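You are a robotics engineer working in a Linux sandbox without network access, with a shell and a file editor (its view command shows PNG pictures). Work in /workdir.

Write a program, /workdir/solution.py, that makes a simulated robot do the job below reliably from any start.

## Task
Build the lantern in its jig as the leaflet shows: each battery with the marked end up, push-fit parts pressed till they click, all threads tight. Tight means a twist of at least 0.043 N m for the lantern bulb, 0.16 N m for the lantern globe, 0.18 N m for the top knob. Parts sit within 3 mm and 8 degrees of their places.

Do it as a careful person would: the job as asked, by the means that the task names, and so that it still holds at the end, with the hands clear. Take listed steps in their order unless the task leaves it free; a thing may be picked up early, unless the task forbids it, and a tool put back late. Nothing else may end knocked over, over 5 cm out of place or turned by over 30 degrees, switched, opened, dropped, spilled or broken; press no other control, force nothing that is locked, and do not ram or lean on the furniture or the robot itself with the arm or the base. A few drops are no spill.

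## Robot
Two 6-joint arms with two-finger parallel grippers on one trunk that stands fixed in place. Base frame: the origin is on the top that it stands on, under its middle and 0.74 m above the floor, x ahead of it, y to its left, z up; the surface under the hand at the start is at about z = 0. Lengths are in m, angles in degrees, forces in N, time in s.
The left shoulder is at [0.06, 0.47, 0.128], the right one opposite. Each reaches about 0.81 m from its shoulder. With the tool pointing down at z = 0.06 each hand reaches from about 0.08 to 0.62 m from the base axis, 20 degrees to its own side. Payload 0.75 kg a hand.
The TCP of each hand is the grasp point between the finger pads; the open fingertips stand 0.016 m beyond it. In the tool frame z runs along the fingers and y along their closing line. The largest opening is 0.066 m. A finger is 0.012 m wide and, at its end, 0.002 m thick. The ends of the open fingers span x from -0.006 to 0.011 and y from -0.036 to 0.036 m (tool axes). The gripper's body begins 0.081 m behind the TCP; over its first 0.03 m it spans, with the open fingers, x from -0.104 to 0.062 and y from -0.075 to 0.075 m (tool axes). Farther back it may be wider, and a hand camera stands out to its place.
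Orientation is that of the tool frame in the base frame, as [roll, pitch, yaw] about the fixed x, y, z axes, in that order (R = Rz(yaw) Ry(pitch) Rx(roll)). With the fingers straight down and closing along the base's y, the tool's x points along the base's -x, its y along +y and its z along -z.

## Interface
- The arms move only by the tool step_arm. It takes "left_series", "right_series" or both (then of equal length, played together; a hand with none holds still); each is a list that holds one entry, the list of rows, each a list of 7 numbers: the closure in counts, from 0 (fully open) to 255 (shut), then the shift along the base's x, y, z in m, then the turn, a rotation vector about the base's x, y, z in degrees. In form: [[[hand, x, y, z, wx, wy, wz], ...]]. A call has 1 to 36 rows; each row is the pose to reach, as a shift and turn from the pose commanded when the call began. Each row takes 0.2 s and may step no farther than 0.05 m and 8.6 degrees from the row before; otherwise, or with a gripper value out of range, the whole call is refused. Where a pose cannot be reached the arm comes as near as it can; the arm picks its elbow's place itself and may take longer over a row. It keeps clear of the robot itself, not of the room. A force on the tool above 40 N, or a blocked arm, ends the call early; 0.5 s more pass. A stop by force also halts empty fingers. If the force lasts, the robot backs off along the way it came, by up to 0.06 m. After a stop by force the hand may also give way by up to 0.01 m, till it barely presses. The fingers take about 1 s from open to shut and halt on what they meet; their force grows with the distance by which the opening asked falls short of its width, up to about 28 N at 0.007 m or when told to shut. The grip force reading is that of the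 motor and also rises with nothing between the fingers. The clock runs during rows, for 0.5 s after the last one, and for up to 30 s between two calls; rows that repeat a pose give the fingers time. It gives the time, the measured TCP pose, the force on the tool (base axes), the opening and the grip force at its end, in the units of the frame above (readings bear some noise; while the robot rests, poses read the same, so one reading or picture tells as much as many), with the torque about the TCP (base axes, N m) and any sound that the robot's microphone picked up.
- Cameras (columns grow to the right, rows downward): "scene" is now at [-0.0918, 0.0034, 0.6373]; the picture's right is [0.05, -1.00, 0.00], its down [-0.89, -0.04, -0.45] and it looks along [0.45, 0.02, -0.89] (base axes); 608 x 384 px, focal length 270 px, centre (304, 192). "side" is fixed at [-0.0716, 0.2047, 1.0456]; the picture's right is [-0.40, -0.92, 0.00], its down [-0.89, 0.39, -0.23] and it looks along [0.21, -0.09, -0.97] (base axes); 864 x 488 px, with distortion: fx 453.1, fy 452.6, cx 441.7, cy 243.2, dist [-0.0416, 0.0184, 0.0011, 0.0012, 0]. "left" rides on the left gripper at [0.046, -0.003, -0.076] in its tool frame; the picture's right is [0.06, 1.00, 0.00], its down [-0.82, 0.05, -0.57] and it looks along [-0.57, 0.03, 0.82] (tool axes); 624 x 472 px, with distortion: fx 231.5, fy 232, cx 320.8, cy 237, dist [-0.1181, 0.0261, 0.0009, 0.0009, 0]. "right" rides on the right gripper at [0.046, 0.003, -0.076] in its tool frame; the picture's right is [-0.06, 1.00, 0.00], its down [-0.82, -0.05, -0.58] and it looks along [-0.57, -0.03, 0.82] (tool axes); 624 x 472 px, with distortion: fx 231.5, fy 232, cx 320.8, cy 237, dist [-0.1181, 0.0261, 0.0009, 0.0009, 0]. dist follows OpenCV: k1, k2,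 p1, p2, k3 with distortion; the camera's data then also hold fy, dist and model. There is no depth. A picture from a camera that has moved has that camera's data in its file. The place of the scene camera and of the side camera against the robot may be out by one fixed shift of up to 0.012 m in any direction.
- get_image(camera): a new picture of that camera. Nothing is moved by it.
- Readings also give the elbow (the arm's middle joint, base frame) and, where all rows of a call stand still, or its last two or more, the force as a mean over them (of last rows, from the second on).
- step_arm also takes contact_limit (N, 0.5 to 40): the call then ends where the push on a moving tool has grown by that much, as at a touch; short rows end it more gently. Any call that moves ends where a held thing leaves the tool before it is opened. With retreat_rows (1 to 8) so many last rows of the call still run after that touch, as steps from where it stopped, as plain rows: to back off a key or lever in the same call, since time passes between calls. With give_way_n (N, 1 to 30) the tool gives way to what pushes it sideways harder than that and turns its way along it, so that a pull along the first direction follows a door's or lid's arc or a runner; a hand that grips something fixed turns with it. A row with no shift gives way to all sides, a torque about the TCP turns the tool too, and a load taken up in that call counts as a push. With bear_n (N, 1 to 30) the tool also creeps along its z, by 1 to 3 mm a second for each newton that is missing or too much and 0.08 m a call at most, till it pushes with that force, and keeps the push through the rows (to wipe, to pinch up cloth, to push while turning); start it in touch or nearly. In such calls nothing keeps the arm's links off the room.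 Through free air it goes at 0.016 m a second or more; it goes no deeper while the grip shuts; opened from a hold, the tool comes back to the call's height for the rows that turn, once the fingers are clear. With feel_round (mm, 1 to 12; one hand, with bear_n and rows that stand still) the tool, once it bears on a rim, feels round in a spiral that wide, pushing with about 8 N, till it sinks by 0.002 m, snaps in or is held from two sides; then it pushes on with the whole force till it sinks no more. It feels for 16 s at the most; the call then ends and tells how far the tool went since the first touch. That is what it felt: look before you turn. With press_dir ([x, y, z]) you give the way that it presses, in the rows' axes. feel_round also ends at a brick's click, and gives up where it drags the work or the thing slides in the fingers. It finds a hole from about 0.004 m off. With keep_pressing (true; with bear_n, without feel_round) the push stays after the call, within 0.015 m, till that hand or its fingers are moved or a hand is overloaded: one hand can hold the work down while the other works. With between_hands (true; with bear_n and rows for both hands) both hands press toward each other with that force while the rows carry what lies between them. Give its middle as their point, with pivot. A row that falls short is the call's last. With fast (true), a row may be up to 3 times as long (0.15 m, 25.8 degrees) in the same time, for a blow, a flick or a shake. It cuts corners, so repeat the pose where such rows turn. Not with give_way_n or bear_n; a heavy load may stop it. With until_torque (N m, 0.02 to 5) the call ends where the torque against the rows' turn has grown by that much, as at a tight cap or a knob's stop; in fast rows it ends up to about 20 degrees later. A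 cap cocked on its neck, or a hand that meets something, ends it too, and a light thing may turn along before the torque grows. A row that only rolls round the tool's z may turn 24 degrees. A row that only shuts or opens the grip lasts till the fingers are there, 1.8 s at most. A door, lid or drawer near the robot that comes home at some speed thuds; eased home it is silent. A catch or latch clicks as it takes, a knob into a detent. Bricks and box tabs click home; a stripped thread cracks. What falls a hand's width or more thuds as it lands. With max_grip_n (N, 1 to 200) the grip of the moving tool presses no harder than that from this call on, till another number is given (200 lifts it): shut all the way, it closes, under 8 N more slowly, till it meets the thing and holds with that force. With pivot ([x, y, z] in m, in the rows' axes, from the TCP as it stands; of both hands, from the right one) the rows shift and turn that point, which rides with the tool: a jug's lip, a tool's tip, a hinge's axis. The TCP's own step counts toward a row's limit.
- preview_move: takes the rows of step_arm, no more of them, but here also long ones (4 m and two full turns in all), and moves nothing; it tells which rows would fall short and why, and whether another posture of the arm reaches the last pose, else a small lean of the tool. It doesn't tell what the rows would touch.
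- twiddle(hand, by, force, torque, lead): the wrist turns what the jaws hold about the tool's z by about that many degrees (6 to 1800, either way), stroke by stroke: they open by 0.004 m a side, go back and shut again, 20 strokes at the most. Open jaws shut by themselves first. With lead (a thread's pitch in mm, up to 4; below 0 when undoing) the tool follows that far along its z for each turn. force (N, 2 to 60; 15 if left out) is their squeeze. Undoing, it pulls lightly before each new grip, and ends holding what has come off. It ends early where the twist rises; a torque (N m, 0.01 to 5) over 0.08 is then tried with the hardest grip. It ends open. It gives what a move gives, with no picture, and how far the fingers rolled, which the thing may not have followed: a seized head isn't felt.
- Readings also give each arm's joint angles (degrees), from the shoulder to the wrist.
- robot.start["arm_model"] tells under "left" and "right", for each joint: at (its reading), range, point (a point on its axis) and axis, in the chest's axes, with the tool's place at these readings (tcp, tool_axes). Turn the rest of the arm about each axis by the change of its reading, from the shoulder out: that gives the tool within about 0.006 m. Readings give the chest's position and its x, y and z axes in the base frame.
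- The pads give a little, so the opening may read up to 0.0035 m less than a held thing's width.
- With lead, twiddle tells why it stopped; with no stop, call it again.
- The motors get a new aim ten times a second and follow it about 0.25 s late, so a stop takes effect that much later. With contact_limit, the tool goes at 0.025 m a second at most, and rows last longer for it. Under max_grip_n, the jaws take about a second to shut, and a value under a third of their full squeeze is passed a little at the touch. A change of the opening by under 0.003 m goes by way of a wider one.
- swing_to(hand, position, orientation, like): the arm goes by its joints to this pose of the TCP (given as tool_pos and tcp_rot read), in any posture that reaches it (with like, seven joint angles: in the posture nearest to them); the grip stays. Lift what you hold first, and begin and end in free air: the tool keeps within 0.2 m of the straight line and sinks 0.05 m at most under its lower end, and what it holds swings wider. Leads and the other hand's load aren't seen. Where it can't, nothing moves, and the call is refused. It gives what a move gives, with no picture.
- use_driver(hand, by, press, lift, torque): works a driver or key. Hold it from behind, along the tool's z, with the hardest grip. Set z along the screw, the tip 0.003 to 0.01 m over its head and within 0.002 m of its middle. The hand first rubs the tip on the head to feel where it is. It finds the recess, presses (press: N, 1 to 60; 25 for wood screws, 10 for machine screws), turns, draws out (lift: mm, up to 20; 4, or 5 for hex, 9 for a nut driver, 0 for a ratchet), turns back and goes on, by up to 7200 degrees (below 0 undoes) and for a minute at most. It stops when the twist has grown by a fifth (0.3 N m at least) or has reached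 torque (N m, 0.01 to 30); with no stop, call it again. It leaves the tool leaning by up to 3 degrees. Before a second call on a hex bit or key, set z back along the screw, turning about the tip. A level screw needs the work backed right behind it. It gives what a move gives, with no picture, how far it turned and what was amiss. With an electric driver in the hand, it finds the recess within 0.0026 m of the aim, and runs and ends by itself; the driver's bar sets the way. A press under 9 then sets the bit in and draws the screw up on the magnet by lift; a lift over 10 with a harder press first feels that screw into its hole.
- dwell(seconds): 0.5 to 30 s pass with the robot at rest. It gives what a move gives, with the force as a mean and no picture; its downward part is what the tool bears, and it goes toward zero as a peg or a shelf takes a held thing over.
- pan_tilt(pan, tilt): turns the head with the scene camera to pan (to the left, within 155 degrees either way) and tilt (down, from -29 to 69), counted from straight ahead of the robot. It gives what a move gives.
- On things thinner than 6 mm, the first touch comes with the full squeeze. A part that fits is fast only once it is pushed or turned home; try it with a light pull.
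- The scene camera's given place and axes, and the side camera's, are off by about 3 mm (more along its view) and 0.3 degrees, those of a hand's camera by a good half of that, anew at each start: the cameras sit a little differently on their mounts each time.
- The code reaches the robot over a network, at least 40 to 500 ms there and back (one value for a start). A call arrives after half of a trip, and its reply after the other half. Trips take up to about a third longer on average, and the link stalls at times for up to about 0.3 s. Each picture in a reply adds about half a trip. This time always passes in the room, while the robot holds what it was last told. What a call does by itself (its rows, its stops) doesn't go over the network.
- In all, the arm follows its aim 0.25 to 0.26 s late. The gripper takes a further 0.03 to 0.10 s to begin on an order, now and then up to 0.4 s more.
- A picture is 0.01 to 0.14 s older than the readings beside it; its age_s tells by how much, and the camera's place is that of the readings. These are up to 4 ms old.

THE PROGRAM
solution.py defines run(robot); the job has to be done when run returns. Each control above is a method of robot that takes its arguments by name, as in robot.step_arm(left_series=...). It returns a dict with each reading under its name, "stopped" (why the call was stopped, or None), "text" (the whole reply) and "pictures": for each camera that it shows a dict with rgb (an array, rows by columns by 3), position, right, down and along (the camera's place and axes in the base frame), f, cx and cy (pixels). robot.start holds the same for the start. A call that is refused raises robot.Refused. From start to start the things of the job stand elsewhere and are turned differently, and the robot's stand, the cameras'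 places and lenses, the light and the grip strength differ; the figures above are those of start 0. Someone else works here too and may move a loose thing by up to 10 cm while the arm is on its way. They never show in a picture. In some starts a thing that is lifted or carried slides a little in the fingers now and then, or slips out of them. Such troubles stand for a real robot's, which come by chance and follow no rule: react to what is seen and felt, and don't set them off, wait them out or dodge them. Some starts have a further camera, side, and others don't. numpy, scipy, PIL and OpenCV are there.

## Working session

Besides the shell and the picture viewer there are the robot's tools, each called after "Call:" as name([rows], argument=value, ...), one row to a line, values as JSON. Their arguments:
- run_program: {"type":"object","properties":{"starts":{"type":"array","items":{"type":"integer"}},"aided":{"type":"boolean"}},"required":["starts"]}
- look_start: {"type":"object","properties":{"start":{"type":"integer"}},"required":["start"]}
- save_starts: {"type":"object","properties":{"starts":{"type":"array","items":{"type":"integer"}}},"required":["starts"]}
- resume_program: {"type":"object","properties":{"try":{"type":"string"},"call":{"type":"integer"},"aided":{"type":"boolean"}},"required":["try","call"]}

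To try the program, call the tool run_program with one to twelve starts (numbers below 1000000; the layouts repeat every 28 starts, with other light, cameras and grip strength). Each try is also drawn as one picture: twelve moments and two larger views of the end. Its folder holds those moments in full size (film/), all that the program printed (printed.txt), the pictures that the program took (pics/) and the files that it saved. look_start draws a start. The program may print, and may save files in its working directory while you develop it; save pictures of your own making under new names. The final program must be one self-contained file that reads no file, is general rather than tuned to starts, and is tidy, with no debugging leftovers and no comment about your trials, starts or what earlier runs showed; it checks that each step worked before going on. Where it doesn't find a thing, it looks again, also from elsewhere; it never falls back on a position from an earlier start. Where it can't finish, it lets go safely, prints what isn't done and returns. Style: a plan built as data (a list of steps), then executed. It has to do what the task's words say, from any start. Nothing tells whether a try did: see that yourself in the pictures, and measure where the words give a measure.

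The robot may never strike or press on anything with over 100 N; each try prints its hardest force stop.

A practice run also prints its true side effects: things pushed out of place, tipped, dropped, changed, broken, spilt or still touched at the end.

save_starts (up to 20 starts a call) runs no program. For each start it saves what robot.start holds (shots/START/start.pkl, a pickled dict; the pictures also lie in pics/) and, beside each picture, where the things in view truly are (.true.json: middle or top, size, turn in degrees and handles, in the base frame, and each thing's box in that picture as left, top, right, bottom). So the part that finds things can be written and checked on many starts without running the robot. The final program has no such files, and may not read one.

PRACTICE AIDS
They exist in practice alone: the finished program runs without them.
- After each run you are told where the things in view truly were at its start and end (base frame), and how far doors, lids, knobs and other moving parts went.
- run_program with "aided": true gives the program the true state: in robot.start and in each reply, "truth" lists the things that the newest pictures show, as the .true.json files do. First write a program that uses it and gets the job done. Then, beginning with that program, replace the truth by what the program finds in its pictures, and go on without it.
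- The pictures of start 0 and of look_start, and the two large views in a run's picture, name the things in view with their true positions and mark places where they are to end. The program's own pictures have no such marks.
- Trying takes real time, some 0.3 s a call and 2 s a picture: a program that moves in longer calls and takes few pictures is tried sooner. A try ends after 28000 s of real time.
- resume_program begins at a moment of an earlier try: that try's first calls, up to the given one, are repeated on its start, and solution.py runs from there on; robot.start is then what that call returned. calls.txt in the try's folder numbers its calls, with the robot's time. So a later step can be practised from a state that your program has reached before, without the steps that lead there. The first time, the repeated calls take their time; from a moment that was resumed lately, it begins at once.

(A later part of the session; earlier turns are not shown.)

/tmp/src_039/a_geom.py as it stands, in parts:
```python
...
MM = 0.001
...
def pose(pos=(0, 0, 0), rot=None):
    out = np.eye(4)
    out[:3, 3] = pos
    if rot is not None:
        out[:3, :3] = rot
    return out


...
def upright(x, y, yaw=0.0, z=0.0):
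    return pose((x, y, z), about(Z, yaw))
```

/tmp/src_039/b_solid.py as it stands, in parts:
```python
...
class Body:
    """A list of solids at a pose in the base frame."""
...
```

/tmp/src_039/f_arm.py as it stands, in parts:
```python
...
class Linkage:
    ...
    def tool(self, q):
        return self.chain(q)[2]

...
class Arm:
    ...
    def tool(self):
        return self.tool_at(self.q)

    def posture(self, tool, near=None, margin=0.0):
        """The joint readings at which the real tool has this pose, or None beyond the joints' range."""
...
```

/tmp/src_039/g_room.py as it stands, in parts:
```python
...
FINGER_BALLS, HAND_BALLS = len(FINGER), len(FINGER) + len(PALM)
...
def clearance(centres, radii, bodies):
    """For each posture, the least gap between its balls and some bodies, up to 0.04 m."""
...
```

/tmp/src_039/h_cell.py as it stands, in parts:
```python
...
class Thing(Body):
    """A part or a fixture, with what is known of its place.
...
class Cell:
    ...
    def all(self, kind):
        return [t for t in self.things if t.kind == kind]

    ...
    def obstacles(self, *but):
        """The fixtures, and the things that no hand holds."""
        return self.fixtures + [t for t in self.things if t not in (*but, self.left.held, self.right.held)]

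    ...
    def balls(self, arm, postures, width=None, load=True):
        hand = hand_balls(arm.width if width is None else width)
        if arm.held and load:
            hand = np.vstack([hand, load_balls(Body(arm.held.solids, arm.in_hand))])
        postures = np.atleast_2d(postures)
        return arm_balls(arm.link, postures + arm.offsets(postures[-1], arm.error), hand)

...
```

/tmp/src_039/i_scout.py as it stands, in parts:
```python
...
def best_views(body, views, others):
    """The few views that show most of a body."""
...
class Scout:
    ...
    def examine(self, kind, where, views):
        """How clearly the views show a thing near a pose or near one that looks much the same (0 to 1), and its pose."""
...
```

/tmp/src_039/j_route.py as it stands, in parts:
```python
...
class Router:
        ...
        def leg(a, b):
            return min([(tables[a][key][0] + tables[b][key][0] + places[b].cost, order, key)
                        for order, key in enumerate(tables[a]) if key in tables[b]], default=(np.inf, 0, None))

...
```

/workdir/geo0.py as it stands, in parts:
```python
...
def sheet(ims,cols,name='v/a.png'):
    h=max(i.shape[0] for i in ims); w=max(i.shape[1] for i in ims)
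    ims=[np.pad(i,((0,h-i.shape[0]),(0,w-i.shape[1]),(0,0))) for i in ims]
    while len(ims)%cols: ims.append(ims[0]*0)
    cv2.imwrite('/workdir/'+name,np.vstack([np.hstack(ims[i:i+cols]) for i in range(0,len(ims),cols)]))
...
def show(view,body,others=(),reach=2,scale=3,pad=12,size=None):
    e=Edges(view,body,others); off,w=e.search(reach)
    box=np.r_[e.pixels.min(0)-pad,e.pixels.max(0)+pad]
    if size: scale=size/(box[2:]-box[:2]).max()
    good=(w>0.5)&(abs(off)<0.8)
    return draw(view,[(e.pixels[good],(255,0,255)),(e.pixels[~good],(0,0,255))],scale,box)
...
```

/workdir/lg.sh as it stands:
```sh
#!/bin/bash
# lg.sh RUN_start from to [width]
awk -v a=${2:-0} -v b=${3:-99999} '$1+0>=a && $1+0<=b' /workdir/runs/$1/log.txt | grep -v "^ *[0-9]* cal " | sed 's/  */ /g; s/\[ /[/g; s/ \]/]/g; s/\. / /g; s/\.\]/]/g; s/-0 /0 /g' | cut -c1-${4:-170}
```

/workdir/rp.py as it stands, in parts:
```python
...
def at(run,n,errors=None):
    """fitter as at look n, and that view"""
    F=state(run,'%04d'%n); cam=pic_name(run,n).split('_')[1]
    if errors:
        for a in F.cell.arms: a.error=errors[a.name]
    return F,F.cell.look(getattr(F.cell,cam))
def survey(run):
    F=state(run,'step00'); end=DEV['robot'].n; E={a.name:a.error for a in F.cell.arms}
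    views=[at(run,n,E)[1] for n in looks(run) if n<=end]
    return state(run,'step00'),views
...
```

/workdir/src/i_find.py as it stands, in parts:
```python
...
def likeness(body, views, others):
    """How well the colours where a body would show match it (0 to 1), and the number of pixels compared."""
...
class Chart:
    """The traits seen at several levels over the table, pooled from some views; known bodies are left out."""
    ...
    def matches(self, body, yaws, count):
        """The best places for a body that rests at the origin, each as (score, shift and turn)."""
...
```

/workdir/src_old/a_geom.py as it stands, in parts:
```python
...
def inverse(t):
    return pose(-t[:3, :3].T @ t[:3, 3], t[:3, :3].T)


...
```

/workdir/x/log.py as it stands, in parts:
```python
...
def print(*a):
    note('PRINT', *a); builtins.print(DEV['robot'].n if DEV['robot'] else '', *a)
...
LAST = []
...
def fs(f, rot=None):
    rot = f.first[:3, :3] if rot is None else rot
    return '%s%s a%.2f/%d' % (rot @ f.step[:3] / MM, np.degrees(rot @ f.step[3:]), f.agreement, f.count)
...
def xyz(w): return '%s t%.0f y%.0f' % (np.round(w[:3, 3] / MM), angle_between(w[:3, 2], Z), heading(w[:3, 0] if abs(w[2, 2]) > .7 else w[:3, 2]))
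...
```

```bash
cd /workdir; ./lg.sh 039_start2 845 873 140 | grep -v "look_at\|>> " | head -14; sed -n '173,184p' runs/039_start9/calls.txt | cut -c1-150; cat > t13.py <<'E'
from rp import *
ims=[]
for run,ns in (('039_start2',(int(a) for a in sys.argv[1].split(','))),('039_start19',(134,141)),('039_start9',(172,))):
  for n in ns:
    F,v=at(run,n); arm=F.leg.arm; th=F.leg.thing
    b=Body(th.solids,arm.tool@F.leg.grasp.hold.in_hand if arm.held else th.where)
    ims.append(show(v,b,F.cell.obstacles(th),size=400,pad=70))
sheet(ims,3)
E
python3 t13.py 865,875,925
```

```text
 850 hold [0.1 0.5 0.5] [-0.4 -0.3 1.6] a0.95/20 w 13.0
 852 hold [0.1 0.4 0.7] [-0.3 -0.5 1.5] a1.00/18 w 13.0
 857 hold [3.4 0.6 2.7] [-0.2 0.5 1.2] SLID a0.50/13 a0.56/16 a0.30/25 a0.48/27 w 13.0
 857 lantern [0.6 -0.6 -0][0 0 -0.1] a0.85/127 seen [0.4 -0.9 -0.1]
 859 aligned [-0.4 0.1 13.5] F [-1 -0.8 1.4]
 861 lower False [-0.3 -1.9 -4.6] lags -2.9:1N -6.5:2N 
 863 hold [3.1 0.6 3] [0 0.4 0.9] a0.68/15 a0.30/27 a0.46/26 a0.64/28 w 13.0
 863 lantern [0.1 -0.4 -0][0 0 -0.1] a0.85/128 seen [-0.1 -0.2 -0.2]
 869 aligned [2.5 0.7 17.2] F [-2 -4.7 -4.4]
 873 lower False [-0.4 0 -4.9] lags -5.3:-1N -0.4:6N -1.7:1N -1.9:6N 
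173 623.4 s step_arm
174 624.5 s step_arm
175 625.8 s step_arm
176 626.8 s step_arm
177 628.1 s step_arm
178 629.3 s step_arm
179 630.5 s step_arm
180 631.7 s step_arm
181 633.0 s step_arm
182 634.6 s step_arm
183 635.6 s step_arm
184 637.9 s step_armTraceback (most recent call last):
  File "/workdir/t13.py", line 5, in <module>
    F,v=at(run,n); arm=F.leg.arm; th=F.leg.thing
        ~~^^^^^^^
  File "/workdir/rp.py", line 22, in at
    F=state(run,'%04d'%n); cam=pic_name(run,n).split('_')[1]
  File "/workdir/rp.py", line 18, in state
    DEV['robot']=r=Fake(); r.run=run; st=restore(f'/workdir/runs/{run}/snap/{name}.pkl'); r.truth=st['truth']; return st['fitter']
                                         ~~~~~~~^^^^^^^^^^^^^^^^^^^^^^^^^^^^^^^^^^^^^^^^
  File "log", line 43, in restore
FileNotFoundError: [Errno 2] No such file or directory: '/workdir/runs/039_start2/snap/0865.pkl'
```

```bash
cd /workdir; python3 t13.py 852,875,925
```

```text
(no output)
```

View /workdir/v/a.png

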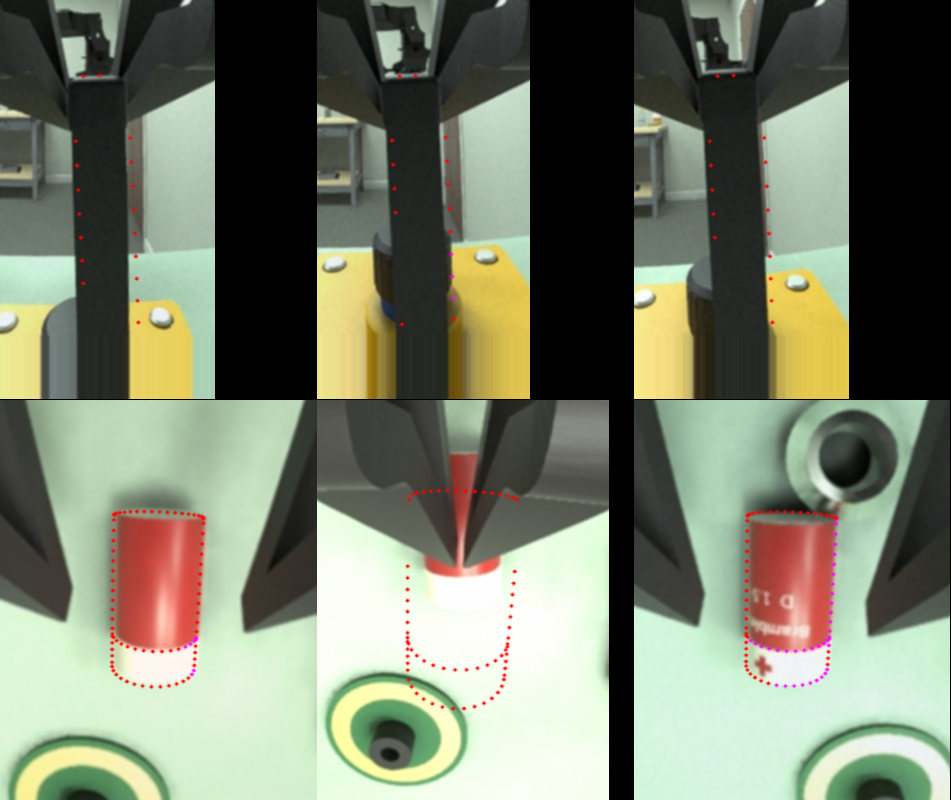

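```bash
cd /workdir; ./lg.sh 039_start9 60 90 110 | grep -v look_at | tail -12; ./lg.sh 039_start9 325 375 120 | grep -v "lantern\|>> " | head -24; cat > t14.py <<'E'
from pv import *
F,v=at('039_start9',172); arm=F.leg.arm; th=F.leg.thing
tool=th.where@inverse(F.leg.grasp.hold.in_hand); q=arm.posture(tool); c,r=F.cell.balls(arm,[q],.045,False)
print(xyz(tool),tool[:3,2],np.degrees(q)); print(sorted([(round(clearance(c,r,[b])[0]/MM),getattr(b,'kind','fix')) for b in F.cell.obstacles(th)])[:4], 'table',((c[0,:,2]-r)[FINGER_BALLS:]).min()/MM, c[0,np.argmin((c[0,:,2]-r)[FINGER_BALLS:])+FINGER_BALLS])
print([(t.kind,xyz(t.where)) for t in F.cell.things if t.kind in('cone','battery','disc')],[t.kind for t in F.scout.missing])
E
python3 t14.py
```

```text
 61 best button [228 -121 -0] t0 y0 cpu 0
 61 best bulb [510 -292 -0] t0 y-1 cpu 0
 61 best tube None cpu 2
 67 best tube None cpu 6
 73 best tube None cpu 6
 79 best tube None cpu 5
 85 best tube None cpu 5
 88 best tube None cpu 5
 88 missing ['tube']
 88 == STEP 0 battery clock 430 real 1409 cpu 214
 88 LEG battery left hold 0 lean 0 cost 1.5 [39 286 0] t0 y-103 -> SEAT cpu 3
 90 sighted battery True [0 -1.7 -0.5][-0.2 -0.2 -2.8] a0.92/80
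 325 == STEP 6 cone clock 840 real 1926 cpu 264
 325 LEG cone right hold 1 lean 15 cost 3.2 [237 75 2] t0 y45 -> [190 40 0] t0 y75 cpu 9
 328 sighted cone False [-1.2 -0.9 0][0 0 -0] a0.05/104 [18.3 4.4 0.1][0 0 1.8] a0.28/102
 328 FIND ['cone'] [237.5 75.3 16.5]
 332 look_at [208 68 0] left
 335 look_at [220 -1 0] right
 335 best cone None cpu 8
 338 look_at [247 77 0] left
 340 look_at [139 50 0] left
 342 look_at [250 218 0] left
 342 best cone [113 245 -0] t0 y2 cpu 5
 342 LEG cone left hold 0 lean 0 cost 1.9 [113 245 -0] t0 y-88 -> SEAT cpu 0
 344 sighted cone True [0.7 -0.5 -0.2][0 0 -0] a0.81/116
 350 PRINT cone: the left arm was stopped: stopped in row 3 (left hand): the held thing left the tool; the commanded pos
 353 FIND ['cone'] [112.3 242.5 167.1]
 355 look_at [112 242 0] left
 357 look_at [67 188 0] left
 357 best cone [108 246 -0] t0 y-4 cpu 6
 357 LEG cone left hold 0 lean 0 cost 1.9 [108 246 -0] t0 y-79 -> SEAT cpu 0
 359 sighted cone True [0.3 -0.6 -0.1][0 0 0] a0.79/116
 367 hold [-0.7 0.8 -0.4] [0.5 0 -0] a0.89/105 w 43.9
 369 hold [-0.8 0.9 -0] [0.4 0.4 -0] a0.90/102 w 43.9
 370 aligned [-0.3 0.1 30.6] F [5.3 -7.1 1.3]
 375 lower True [0.1 -0.2 0.7] lags -0.3:2N -1.5:2N -0.6:4N 1.3:4N 3.7:15N 
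[142. 261.  21.] t135 y45 [ 0.5  0.5 -0.7] [ 94.7  14.4 129.5 -30.8  72.8 -19.3]
[(40, 'bar'), (40, 'bar'), (40, 'bar'), (40, 'bar')] table 9.71358727885869 [0.1 0.1 0. ]
[('disc', '[206. 393.  -0.] t0 y-2'), ('battery', '[319. 140.  10.] t0 y-59'), ('battery', '[578. 458.  -0.] t0 y5'), ('battery', '[139. 258.  16.] t90 y45'), ('cone', '[237.  75.   2.] t0 y-0'), ('battery', '[365.  95.  10.] t0 y-59')] ['tube']
```

```bash
cd /workdir; cat > t15.py <<'E'
from rp import *
F,views=survey('039_start9'); cell=F.cell; sc=F.scout; views=views[:int(sys.argv[1])]
cell.things.remove(cell.all('cone')[0]); known=cell.obstacles(); ch=Chart(views,known); ims=[]
for kind in ('tube','cone'):
    print(kind,[(round(float(s),2),(w[:2,3]/MM).round().astype(int).tolist()) for s,w in ch.matches(Thing(kind,pose()),[0],6)])
    for p in ((240,73),(124,267)):
        c,w=sc.examine(kind,upright(*np.array(p)*MM),views); b=Thing(kind,w); vs=best_views(b,views,known)
        print('  ',p,'%.2f'%c,xyz(w),fs(LAST[-1]),np.round(LAST[-1].agreements,2),'L%.2f'%likeness(b,vs,known)[0])
        if (kind=='tube')==(p[0]==240) or kind=='cone': ims+=[show(v,b,known,size=200,pad=14) for v in vs]
sheet(ims,3)
E
python3 t15.py 26
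```

```text
tube [(0.81, [241, 71]), (0.65, [319, 512]), (0.63, [637, -109]), (0.63, [334, 512]), (0.62, [607, 296]), (0.61, [625, -115])]
   (240, 73) 0.89 [240.  71.   0.] t0 y0 [ 0.4 -2.   0. ][ 0.  -0.1  0.3] a0.89/306 [0.9 0.9 0.9] L0.86
   (124, 267) 0.21 [122. 266.  -1.] t0 y0 [ 0.  -0.6 -0.4][-0.1 -0.3 -0. ] a0.21/311 [0.3 0.2 0.2] L0.33
cone [(0.75, [238, 71]), (0.65, [322, 509]), (0.64, [637, -106]), (0.64, [238, 86]), (0.63, [112, 272]), (0.61, [307, 509])]
   (240, 73) 0.63 [238.  76.   2.] t0 y5 [0.1 0.8 0.7][0.1 0.  4.3] a0.63/359 [0.3 0.8 0.8] L0.61
   (124, 267) 0.72 [122. 264.  -0.] t0 y1 [ 0.1 -0.1 -0. ][-0.1 -0.1  4.5] a0.72/317 [0.7 0.8 0.7] L0.56
```

View /workdir/v/a.png

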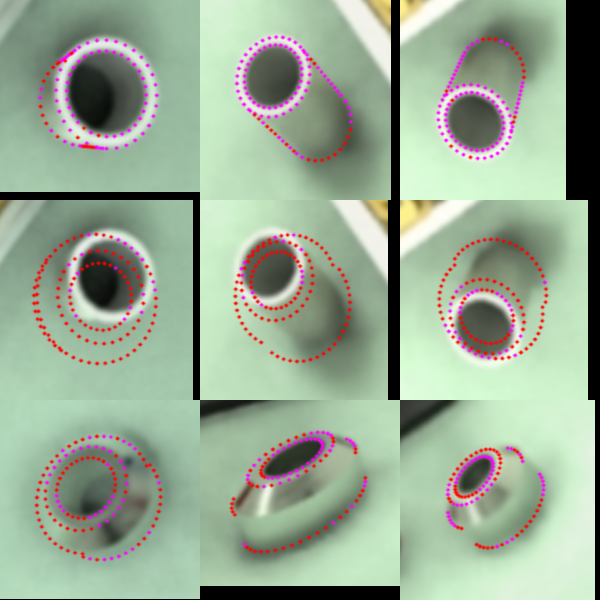

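```bash
cd /workdir; wc -l src/*.py; cat src/i_find.py src/i_scout.py
```

```text
    84 src/a_geom.py
   233 src/b_solid.py
   125 src/c_parts.py
   142 src/d_view.py
   103 src/e_fit.py
   213 src/f_arm.py
    76 src/g_room.py
   213 src/h_cell.py
   138 src/i_find.py
   269 src/i_scout.py
   153 src/j_route.py
   167 src/k_leg.py
    95 src/l_screw.py
   179 src/m_fitter.py
    36 src/z_run.py
  2226 total


# ---------------------------------------------------------------- finding things on the table

PITCH = 3 * MM
TABLE = np.stack(np.meshgrid(np.arange(-0.11, 0.68, PITCH), np.arange(-0.4, 0.62, PITCH), indexing='ij'), -1)
GROUND = np.dstack([TABLE, np.zeros(TABLE.shape[:2])])
IN_REACH = (TABLE[..., 0] > -0.04) & (TABLE[..., 0] < 0.64) & (TABLE[..., 1] < 0.58)
LEVELS = np.array([1, 10, 20, 32, 46, 60, 74, 88]) * MM
# A colour, how far its tint and its brightness may stray, and its traits: dark, pale, yellow, red, blue, green.
HUES = (('table', 0.03, 0.3, (0, 0, 0, 0, 0, 0)), ('white', 0.055, 0.35, (0, 1, 0, 0, 0, 0)),
        ('slate', 0.07, 0.25, (0.8, 0.2, 0, 0, 0, 0)), ('black', 0.09, 0.35, (1, 0, 0, 0, 0, 0)),
        ('yellow', 0.17, 0.5, (0, 0, 1, 0, 0, 0)), ('cream', 0.09, 0.25, (0, 0.5, 0.7, 0, 0, 0)),
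        ('red', 0.25, 0.4, (0, 0, 0, 1.3, 0, 0)), ('orange', 0.2, 0.4, (0, 0, 0, 1.3, 0, 0)),
        ('blue', 0.2, 0.4, (0, 0, 0, 0, 1, 0)), ('green', 0.1, 0.3, (0.2, 0, 0, 0, 0, 1)))


def tones_of(rgb):
    """Two tints and the brightness, on a logarithmic scale."""
    return np.log(np.float32(rgb) + 20) @ np.float32([[1, 0, 0.33], [-1, -1, 0.33], [0, 1, 0.33]])


def traits_of(tones):
    odds = []
    for name, tint, brightness, _ in HUES:
        off = (tones - tones_of(PALETTE[COLOUR_ID[name]])) / np.float32([tint, tint, brightness])
        odds.append((1 + np.einsum('...i,...i', off, off) / 8) ** -5.5 / (tint * brightness))
    odds = np.stack(odds, -1)
    return odds @ np.float32([hue[3] for hue in HUES]) / odds.sum(axis=-1, keepdims=True)


LOOKS = traits_of(tones_of(PALETTE))
LOOKS[-3:] = (0.2, 0.6, 0, 0, 0, 0), (0.1, 0.15, 0, 0, 0, 0), (0.6, 0.2, 0, 0, 0, 0)


def uncovered(view, bodies):
    """For every fourth pixel, whether it looks at the table past the robot and past these bodies."""
    pixels, rays = view.lattice(4)
    covered = (rays[:, 2] > -0.35) | (pixels[:, 1] > view.last_row)
    covered[~covered] = np.isfinite(nearest_hit(view.hands + bodies, view.eye, rays[~covered])[0])
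    for centre, radius in view.robot_balls:
        covered |= meet_ball(view.eye, rays, centre, radius)
    return cv2.dilate(np.uint8(covered).reshape(pixels[-1, ::-1] // 4 + 1), np.ones((3, 3))) == 0


def trait_picture(view, known):
    """The traits of every pixel, once the table's local colour has been evened out."""
    if view.traits is None:
        tones, usable = tones_of(view.smooth), uncovered(view, known)
        small, usable = tones[::4, ::4], usable | (usable.sum() < 300)
        table = np.median(small[usable & (small[..., 2] >= np.percentile(small[usable][:, 2], 35))], axis=0)
        for leeway in (0.07, 0.04, 0.03):
            weight = usable * np.exp(-0.5 * (((small - table) / (leeway, leeway, 0.2)) ** 2).sum(axis=-1))
            sums = cv2.GaussianBlur(np.dstack([(small - table) * weight[..., None], weight]), (0, 0), 11)
            table = table + sums[..., :3] / (sums[..., 3:] + 0.003)
        table = cv2.resize(np.float32(table), tuple(map(int, view.size)))
        view.traits = np.float16(traits_of(tones - table + tones_of(PALETTE[COLOUR_ID['table']])))
    return view.traits


def likeness(body, views, others):
    """How well the colours where a body would show match it (0 to 1), and the number of pixels compared."""
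    seen, expected = [np.zeros((0, 6))], [np.zeros((0, 6))]
    for view in views:
        pixels, rays = view.lattice(2)
        depth, colour = nearest_hit([body], view.eye, rays)
        shown = np.flatnonzero(np.isfinite(depth) & (pixels[:, 1] < view.last_row))
        shown = shown[nearest_hit(view.hands + others, view.eye, rays[shown])[0] > depth[shown]]
        seen.append(trait_picture(view, others)[pixels[shown, 1], pixels[shown, 0]])
        expected.append(LOOKS[colour[shown]])
    seen, expected = np.vstack(seen), np.vstack(expected)
    energy = (expected ** 2).sum() + 1e-6
    return (seen * expected).sum() / np.sqrt(energy * ((seen ** 2).sum() + 0.05 * energy)), 4 * len(seen)


class Chart:
    """The traits seen at several levels over the table, pooled from some views; known bodies are left out."""

    def __init__(self, views, known):
        self.known = known
        self.sums = np.zeros((len(LEVELS),) + TABLE.shape[:2] + (6,), np.float32)
        self.weights = np.full((len(LEVELS),) + TABLE.shape[:2], 0.01, np.float32)
        for view in views:
            self.add(view)

    def add(self, view):
        usable = np.float32(uncovered(view, self.known))
        halves = [np.ascontiguousarray(half, np.float32) for half in np.split(trait_picture(view, self.known), 2, axis=-1)]
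        ground = apply(inverse(view.where), GROUND[::2, ::2])
        for i, level in enumerate(LEVELS):
            local = ground + level * view.where[2, :3]
            sharpness = (view.eye[2] - level) ** 2 / np.maximum((local ** 2).sum(axis=-1), 0.04) ** 2 / 10
            coarse = np.float32(np.dstack([view.image_of(local), sharpness * (local[..., 2] > 0.05)]))
            fine = cv2.warpAffine(coarse, 2 * np.eye(2, 3), TABLE.shape[1::-1], borderMode=cv2.BORDER_REPLICATE)
            pixels = np.ascontiguousarray(fine[..., :2])
            weight = cv2.remap(usable, pixels / 4, None, cv2.INTER_NEAREST) * fine[..., 2]
            self.sums[i] += weight[..., None] * np.dstack([cv2.remap(half, pixels, None, cv2.INTER_LINEAR) for half in halves])
            self.weights[i] += weight

    @staticmethod
    def patterns(body):
        """For a few levels, the traits expected at the cells round a body, and last the mask of those cells."""
        middle, size = body.ball
        half = int((np.linalg.norm(middle[:2]) + size) / PITCH) + 4
        cells = np.moveaxis(np.mgrid[-half:half + 1, -half:half + 1], 0, -1).reshape(-1, 2) * PITCH
        eyes = [about(Z, 60 * i) @ about(Y, 25 * (i < 6)) @ Z * 0.35 for i in range(7)]
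        highest, patterns = np.abs(LEVELS - top_of(body)).argmin(), {}
        for i in {0, highest // 2, highest}:
            points = np.c_[cells, np.full(len(cells), LEVELS[i])]
            close = distance_to(body, points) < 10 * MM
            expected = np.mean([LOOKS[nearest_hit([body], eye, unit(points[close] - eye))[1]] for eye in eyes], axis=0)
            pattern = np.zeros((len(cells), 7), np.float32)
            pattern[close] = np.c_[expected, np.ones(close.sum())]
            patterns[i] = pattern.T.reshape(7, 2 * half + 1, -1)
        return patterns

    def matches(self, body, yaws, count):
        """The best places for a body that rests at the origin, each as (score, shift and turn)."""
        patterns, scores = self.patterns(body), []
        energy = sum((pattern[:6] ** 2).sum() for pattern in patterns.values())
        traits = {i: np.moveaxis(self.sums[i] / self.weights[i][..., None], -1, 0).copy() for i in patterns}
        for yaw in yaws:
            sums = np.zeros((7,) + TABLE.shape[:2], np.float32)
            for i, pattern in patterns.items():
                side = pattern.shape[1]
                spun = cv2.getRotationMatrix2D((side // 2, side // 2), yaw, 1)
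                for total, seen, expected in zip(sums, [*traits[i], (traits[i] ** 2).sum(axis=0)], pattern):
                    if expected.max() > 0.05:
                        expected = cv2.warpAffine(expected, spun, (side, side))
                        total += cv2.filter2D(seen, -1, expected, borderType=cv2.BORDER_CONSTANT)
            scores.append(sums[:6].sum(axis=0) / np.sqrt(energy * (sums[6] + 0.05 * energy)))
        scores, found = np.array(scores) * IN_REACH, []
        for _ in range(count):
            k, row, column = np.unravel_index(scores.argmax(), scores.shape)
            found.append((scores[k, row, column], upright(*TABLE[row, column], yaws[k])))
            alike = np.abs(wrap(np.array(yaws) - yaws[k])) < 60
            scores[alike[:, None, None] & (np.linalg.norm(TABLE - TABLE[row, column], axis=-1) < 0.013)] = -1
        return found


# Things are sought in rounds, so that those already found cannot pass for others.
ROUNDS = (('cover', 'hood', 'disc', 'rack', 'stand'), ('leaflet',), ('globe', 'battery', 'gasket', 'washer', 'knob'),
          ('button', 'bulb', 'tube', 'cone', 'bar', 'handle'))
NEARLY_SYMMETRIC = {'cover': 90, 'hood': 90, 'rack': 180}
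# Tool poses to calibrate in: the place from the base's foot; yaw from the arm's heading, lean and roll.
CALIBRATION = {
    'left': [(-0.05, -0.05, 0.19, 0, 0, 0), (0, 0.2, 0.24, -45, 45, 25), (-0.1, 0.05, 0.19, 45, 45, 0),
             (0.1, 0.2, 0.24, 0, 25, -25), (-0.1, 0, 0.19, 90, 45, 0), (-0.2, 0.15, 0.24, 0, 45, 25),
             (0, 0.1, 0.19, 0, 45, 0), (-0.1, 0.2, 0.24, 0, 45, -25)],
    'right': [(-0.05, -0.1, 0.24, 0, 25, 25), (-0.1, -0.1, 0.19, -45, 45, 0), (0.05, -0.25, 0.24, 45, 45, 0),
              (-0.05, -0.2, 0.24, 45, 45, -25), (0, -0.15, 0.24, -90, -25, 25), (-0.05, -0.05, 0.19, 0, 45, 0),
              (0.05, -0.25, 0.24, 0, 45, 25), (-0.15, -0.2, 0.24, 45, 25, -25)]}
BEHIND_LEAFLET = slab((100, 232), -100, 297, 'white', at=(90, 0))
ANY_PART = Body([slab((340, 650), 0, 125, 'table', at=(300, 0))], pose())


def with_contents(thing):
    return [thing] + [Thing(part, thing.where @ at) for part, at in CONTENTS.get(thing.kind, [])]


def best_views(body, views, others):
    """The few views that show most of a body."""
    def nearness(view):
        local = apply(inverse(view.where), body.ball[0])
        pixel = view.image_of(local)
        return (local[2] > 0.03 and view.inside(pixel, 10) and pixel[1] < view.last_row) / np.linalg.norm(local)

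    near = [view for view in sorted(views, key=nearness, reverse=True)[:7] if nearness(view)]
    return sorted(near, key=lambda view: -nearness(view) * len(Edges(view, body, others)) ** 2)[:3]


class Scout:
    """Finds the things and keeps track of where they are."""

    def __init__(self, cell):
        self.cell, self.missing, self.looks = cell, [], 0
        self.visited, self.hints, self.empty_places = [], [], []

    def begin(self, kinds):
        """Finds the base, calibrates both arms on it, and maps these kinds of things."""
        cell = self.cell
        cell.unsure = [ANY_PART, self.backdrop(0.49)]
        base = self.find_base()
        cell.things.append(base)
        cell.unsure = [ANY_PART, self.backdrop(base.where[0, 3] + 0.2)]
        views = self.calibrate(base)
        next_bench = [slab((270, 250), 0, 60, 'table', at=(380, -690)), slab((60, 220), 0, 280, 'white', at=(590, -760))]
        cell.fixtures.append(Body(next_bench, pose(Y * base.where[1, 3])))
        views += self.look_around(Chart(views, cell.obstacles()), 12)
        self.missing = [Thing(kind, base.where) for kind in kinds]
        self.search(list(self.missing), views, rounds=6)
        if not cell.all('leaflet'):
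            cell.fixtures.append(cell.unsure[1])
        cell.unsure = []

    @staticmethod
    def backdrop(x):
        return Body([slab((20, 700), 0, 300, 'white')], pose((x, -0.1, 0), about(Y, 20)))

    def find_base(self):
        for pan, tilt in ((None, None), (10, 60), (30, 50), (-15, 50)):
            if pan is not None:
                for arm in self.cell.arms:
                    self.cell.park(arm)
                self.cell.robot.pan_tilt(pan=pan, tilt=tilt)
            view = self.cell.picture('scene', self.cell.arms)
            for _, spot in Chart([view], self.cell.fixtures[1:]).matches(Thing('base', pose()), range(-40, 41, 10), 3):
                fit = Fit(Thing('base', spot), [view], spread((8, 8, 6), (0.5, 0.5, 6)), reaches=(5, 4, 2.5, 2))
                if fit.count > 100 and fit.agreement > 0.75:
                    foot = view.eye + (fit.where[:3, 3] - view.eye) * view.eye[2] / (view.eye - fit.where[:3, 3])[2]
                    return Thing('base', upright(*foot[:2], heading(fit.where[:3, 0])))
        raise Trouble('the base is nowhere to be seen')

    def calibrate(self, base):
        cell, calibration, views = self.cell, Calibration(self.cell, base), []
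        for arm in cell.arms:
            cell.park(cell.other(arm))
            outward, taken = unit((base.where[:3, 3] - arm.link.shoulder) * (1, 1, 0)), 0
            for *offset, yaw, lean, roll in CALIBRATION[arm.name]:
                rot = tool_down(heading(outward) + yaw, lean, roll)
                tools = [pose(base.where[:3, 3] + offset - back * outward + up * Z, rot)
                         for back in (0, 0.04, 0.08, 0.12, 0.16) for up in (0, 0.02, 0.04, 0.07)]
                if cell.reach_any(arm, tools):
                    views.append(cell.look(arm))
                    taken += calibration.add(views[-1])
            if taken < 3:
                raise Trouble(f"the {arm.name} hand's camera does not recognise the base")
        for view in views:
            view.where = view.arm.camera_at(view.q)
        return views

    def look_at(self, point):
        """A view of a point of the table, from another side each time; None if no arm gets there."""
        cell = self.cell
        self.visited.append(point)
        for arm in sorted(cell.arms, key=lambda arm: np.linalg.norm(point - arm.link.shoulder)):
            tools, outward = [], heading(point - arm.link.shoulder)
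            for aside, lean, height in product(np.roll((0, 50, -50, 100, -100), -(self.looks % 3)), (0, 15, 30, 45), (0.27, 0.33)):
                eye = point + about(Z, outward + aside) @ (-height * np.tan(np.radians(lean + 13)), 0, height)
                rot = tool_down(outward + aside, lean)
                tools.append(pose(eye - rot @ arm.mount[:3, 3], rot))
            if any(arm.posture(tool, margin=0.05) is not None for tool in tools):
                cell.park(cell.other(arm))
                if cell.reach_any(arm, tools):
                    return cell.look(arm)
        return None

    def look_around(self, chart, count, near=None, radius=0.1):
        """New views of the places that the chart knows least, above all round a point."""
        reach = np.min([np.linalg.norm(TABLE - arm.link.shoulder[:2], axis=-1) for arm in self.cell.arms], axis=0)
        wanted = np.float32((reach < 0.68) & IN_REACH)
        for body in chart.known:
            for height in np.arange(0, top_of(body), 0.07):
                wanted *= distance_to(body, GROUND + height * Z) > 0.015
        if near is not None:
            wanted *= np.exp(-0.5 * (np.linalg.norm(TABLE - near[:2], axis=-1) / radius) ** 2)
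        views = []
        for _ in range(count):
            blind = cv2.GaussianBlur(wanted / (1 + (chart.weights[0] / 0.8) ** 2), (0, 0), 0.04 / PITCH) * (wanted > 0)
            for point in self.visited:
                blind[np.linalg.norm(GROUND - point, axis=-1) < 0.07] *= 0.1
            if near is None and views and blind.max() < 0.3:
                break
            view = self.look_at(GROUND[np.unravel_index(blind.argmax(), blind.shape)])
            if view:
                views.append(view)
                chart.add(view)
        return views

    def look_closer(self, count):
        """New views of the places that were most like something missing."""
        views = []
        for _, point in sorted(self.hints, key=lambda hint: -hint[0]):
            if len(views) < count and all(np.linalg.norm(point - seen) > 0.04 for seen in self.visited):
                views += filter(None, [self.look_at(point)])
        return views

    def examine(self, kind, where, views):
        """How clearly the views show a thing near a pose or near one that looks much the same (0 to 1), and its pose."""
        known, solids = self.cell.obstacles(), group(with_contents(Thing(kind, pose()))).solids

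        def fitted(where, reaches):
            body = Body(solids, where)
            prior = level_spread(where, (5, 5, 0.4), (0.3, 0.3, 5))
            return Fit(body, best_views(body, views, known), prior, known, reaches=reaches)

        def merit(fit):
            return fit.agreement + likeness(Body(solids, fit.where), [s.view for s in fit.sightings], known)[0]

        fit = fitted(where, (9, 6, 4, 2.5, 2))
        if fit.agreement > 0.2 and kind in NEARLY_SYMMETRIC:
            twins = product(range(0, 360, NEARLY_SYMMETRIC[kind]), (0, 45, -45) if kind == 'rack' else [0])
            fit = max((fitted(fit.where @ pose(Y * shift * MM, about(Z, yaw)), (4, 2)) for yaw, shift in twins), key=merit)
        if 0.2 < fit.agreement < 0.8:
            fit = fitted(fit.where, (9, 6, 4, 2.5, 2))
        return fit.agreement * min(fit.count / 25, 1), fit.where

    def best_pose(self, kind, chart, views, upright_only):
        """The pose at which the views show a thing of this kind most clearly, or None."""
        known, spots, tried = self.cell.obstacles(), [], []
        for rest, period in rests_of(kind)[:1 if upright_only else None]:
            yaws = range(-6, 7, 3) if kind == 'leaflet' else range(0, NEARLY_SYMMETRIC.get(kind, period) or 1, 10)
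            spots += [(score, spot @ rest) for score, spot in chart.matches(Thing(kind, rest), yaws, 16) if score > 0.45]
        ruled_out = known + self.empty_places + [Body([BEHIND_LEAFLET], t.where) for t in self.cell.all('leaflet')]
        best, found = 0, None
        for score, where in sorted(spots, key=lambda spot: -spot[0]):
            middle = Thing(kind, where).ball[0]
            if score + 0.9 > best and all(distance_to(other, middle) > 0 for other in ruled_out):
                clarity, where = self.examine(kind, where, views)
                tried.append((score + clarity, middle * (1, 1, 0)))
                if clarity > 0.55 and score + clarity > best:
                    best, found = score + clarity, where
        self.hints += tried * (found is None)
        return found

    def search(self, things, views, rounds, near=None):
        """Puts missing things back on the map, with more views while any of them is not found."""
        cell = self.cell
        for attempt in range(rounds):
            self.hints = []
            for kinds in ROUNDS:
                wanted = [thing for thing in things if thing.kind in kinds and thing in self.missing]
                chart = Chart(views, cell.obstacles()) if wanted else None
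                for thing in wanted:
                    where = self.best_pose(thing.kind, chart, views, upright_only=near is None and not attempt)
                    if where is not None:
                        thing.where = where
                        self.missing.remove(thing)
                        cell.things += with_contents(thing)
            if attempt == rounds - 1 or not any(thing in self.missing for thing in things):
                return
            self.looks += 1
            views = views + self.look_closer(1 + attempt // 2)
            views += self.look_around(Chart(views, cell.obstacles()), 2 + attempt // 2, near, 0.07 * (1 + attempt))

    def find_again(self, things, near, views=(), rounds=6):
        """Takes things off the map and looks for them, first round a point."""
        cell = self.cell
        for arm in cell.arms:
            cell.rise(arm, ANY_PART)
        for thing in things:
            if thing in cell.things:
                cell.things.remove(thing)
                self.missing.append(thing)
        cell.unsure, self.visited = [ANY_PART], []
        try:
            views = list(views) + self.look_around(Chart(views, cell.obstacles()), 2, near, 0.06)
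            self.search(things, views, rounds, near)
        finally:
            cell.unsure = []

    def sighted(self, thing, views, where, reaches=(0, 25)):
        """The pose close to where at which the views show a thing, or None."""
        others, body = self.cell.obstacles(thing), Body(thing.solids, where)
        lean = 2 if where[2, 2] > 0.9 and where[2, 3] > 3 * MM else 0.3
        for reach in reaches:
            start = swung_to_match(views[0], body, reach, others) if reach else None
            prior = level_spread(where, (3 + reach / 3, 3 + reach / 3, 0.4), (lean, lean, 3 + reach / 3))
            fit = Fit(body, views, prior, others, start, (9, 6, 4, 2.5, 2))
            needed = 0.5 if likeness(Body(thing.solids, fit.where), views, others)[0] > 0.25 else 0.7
            if fit.count >= 12 and fit.agreement > needed + reach / 250:
                return fit.where
        return None

    def displaced(self, view, near):
        """The loose parts near a point that a view should show, but doesn't."""
        gone = []
        for thing in self.cell.things:
            if thing.kind in PARTS and not (thing.fitted or thing.elusive) and np.linalg.norm(thing.ball[0] - near) < 0.16:
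                others = self.cell.obstacles(thing)
                match, pixels = likeness(thing, [view], others)
                if pixels > 300 and match < 0.35:
                    gone += [thing] * bool(Fit(thing, [view], level_spread(thing.where, 1.5, 1), others).agreement < 0.4)
        return gone

    def check(self, thing, view):
        """Measures a loose thing's place; it and its neighbours are sought if they have moved. Tells if all was well."""
        where = self.sighted(thing, [view], thing.where)
        if where is not None:
            thing.where = where
        gone = [other for other in self.displaced(view, thing.ball[0]) if other is not thing]
        gone += [thing] * (where is None and not thing.elusive)
        if gone:
            middles = [other.ball[0] for other in gone]
            self.find_again(gone, middles[-1], [view], rounds=4)
            for other, middle in zip(gone, middles):
                other.elusive = np.linalg.norm(other.ball[0] - middle) < 6 * MM
                if other is not thing:
                    self.restore(other)
        return not gone

    def restore(self, thing):
        """Keeps a thing on the map that a search did not find."""
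        if thing in self.missing:
            self.missing.remove(thing)
            self.cell.things.append(thing)

    def track_lantern(self, view):
        """Follows the lantern as it shifts in its jig; returns the base's pose as this view has it."""
        members, base = self.cell.lantern(), self.cell.base
        fit = Fit(group(members), [view], spread((0.6, 0.6, 0.1), (0.05, 0.05, 0.4)), self.cell.obstacles(*members))
        if fit.count < 40 or fit.agreement < 0.4:
            return base.where
        move = fit.where @ inverse(base.where)
        for member in members:
            member.where = move @ member.where
        return fit.seen_at[0]
```

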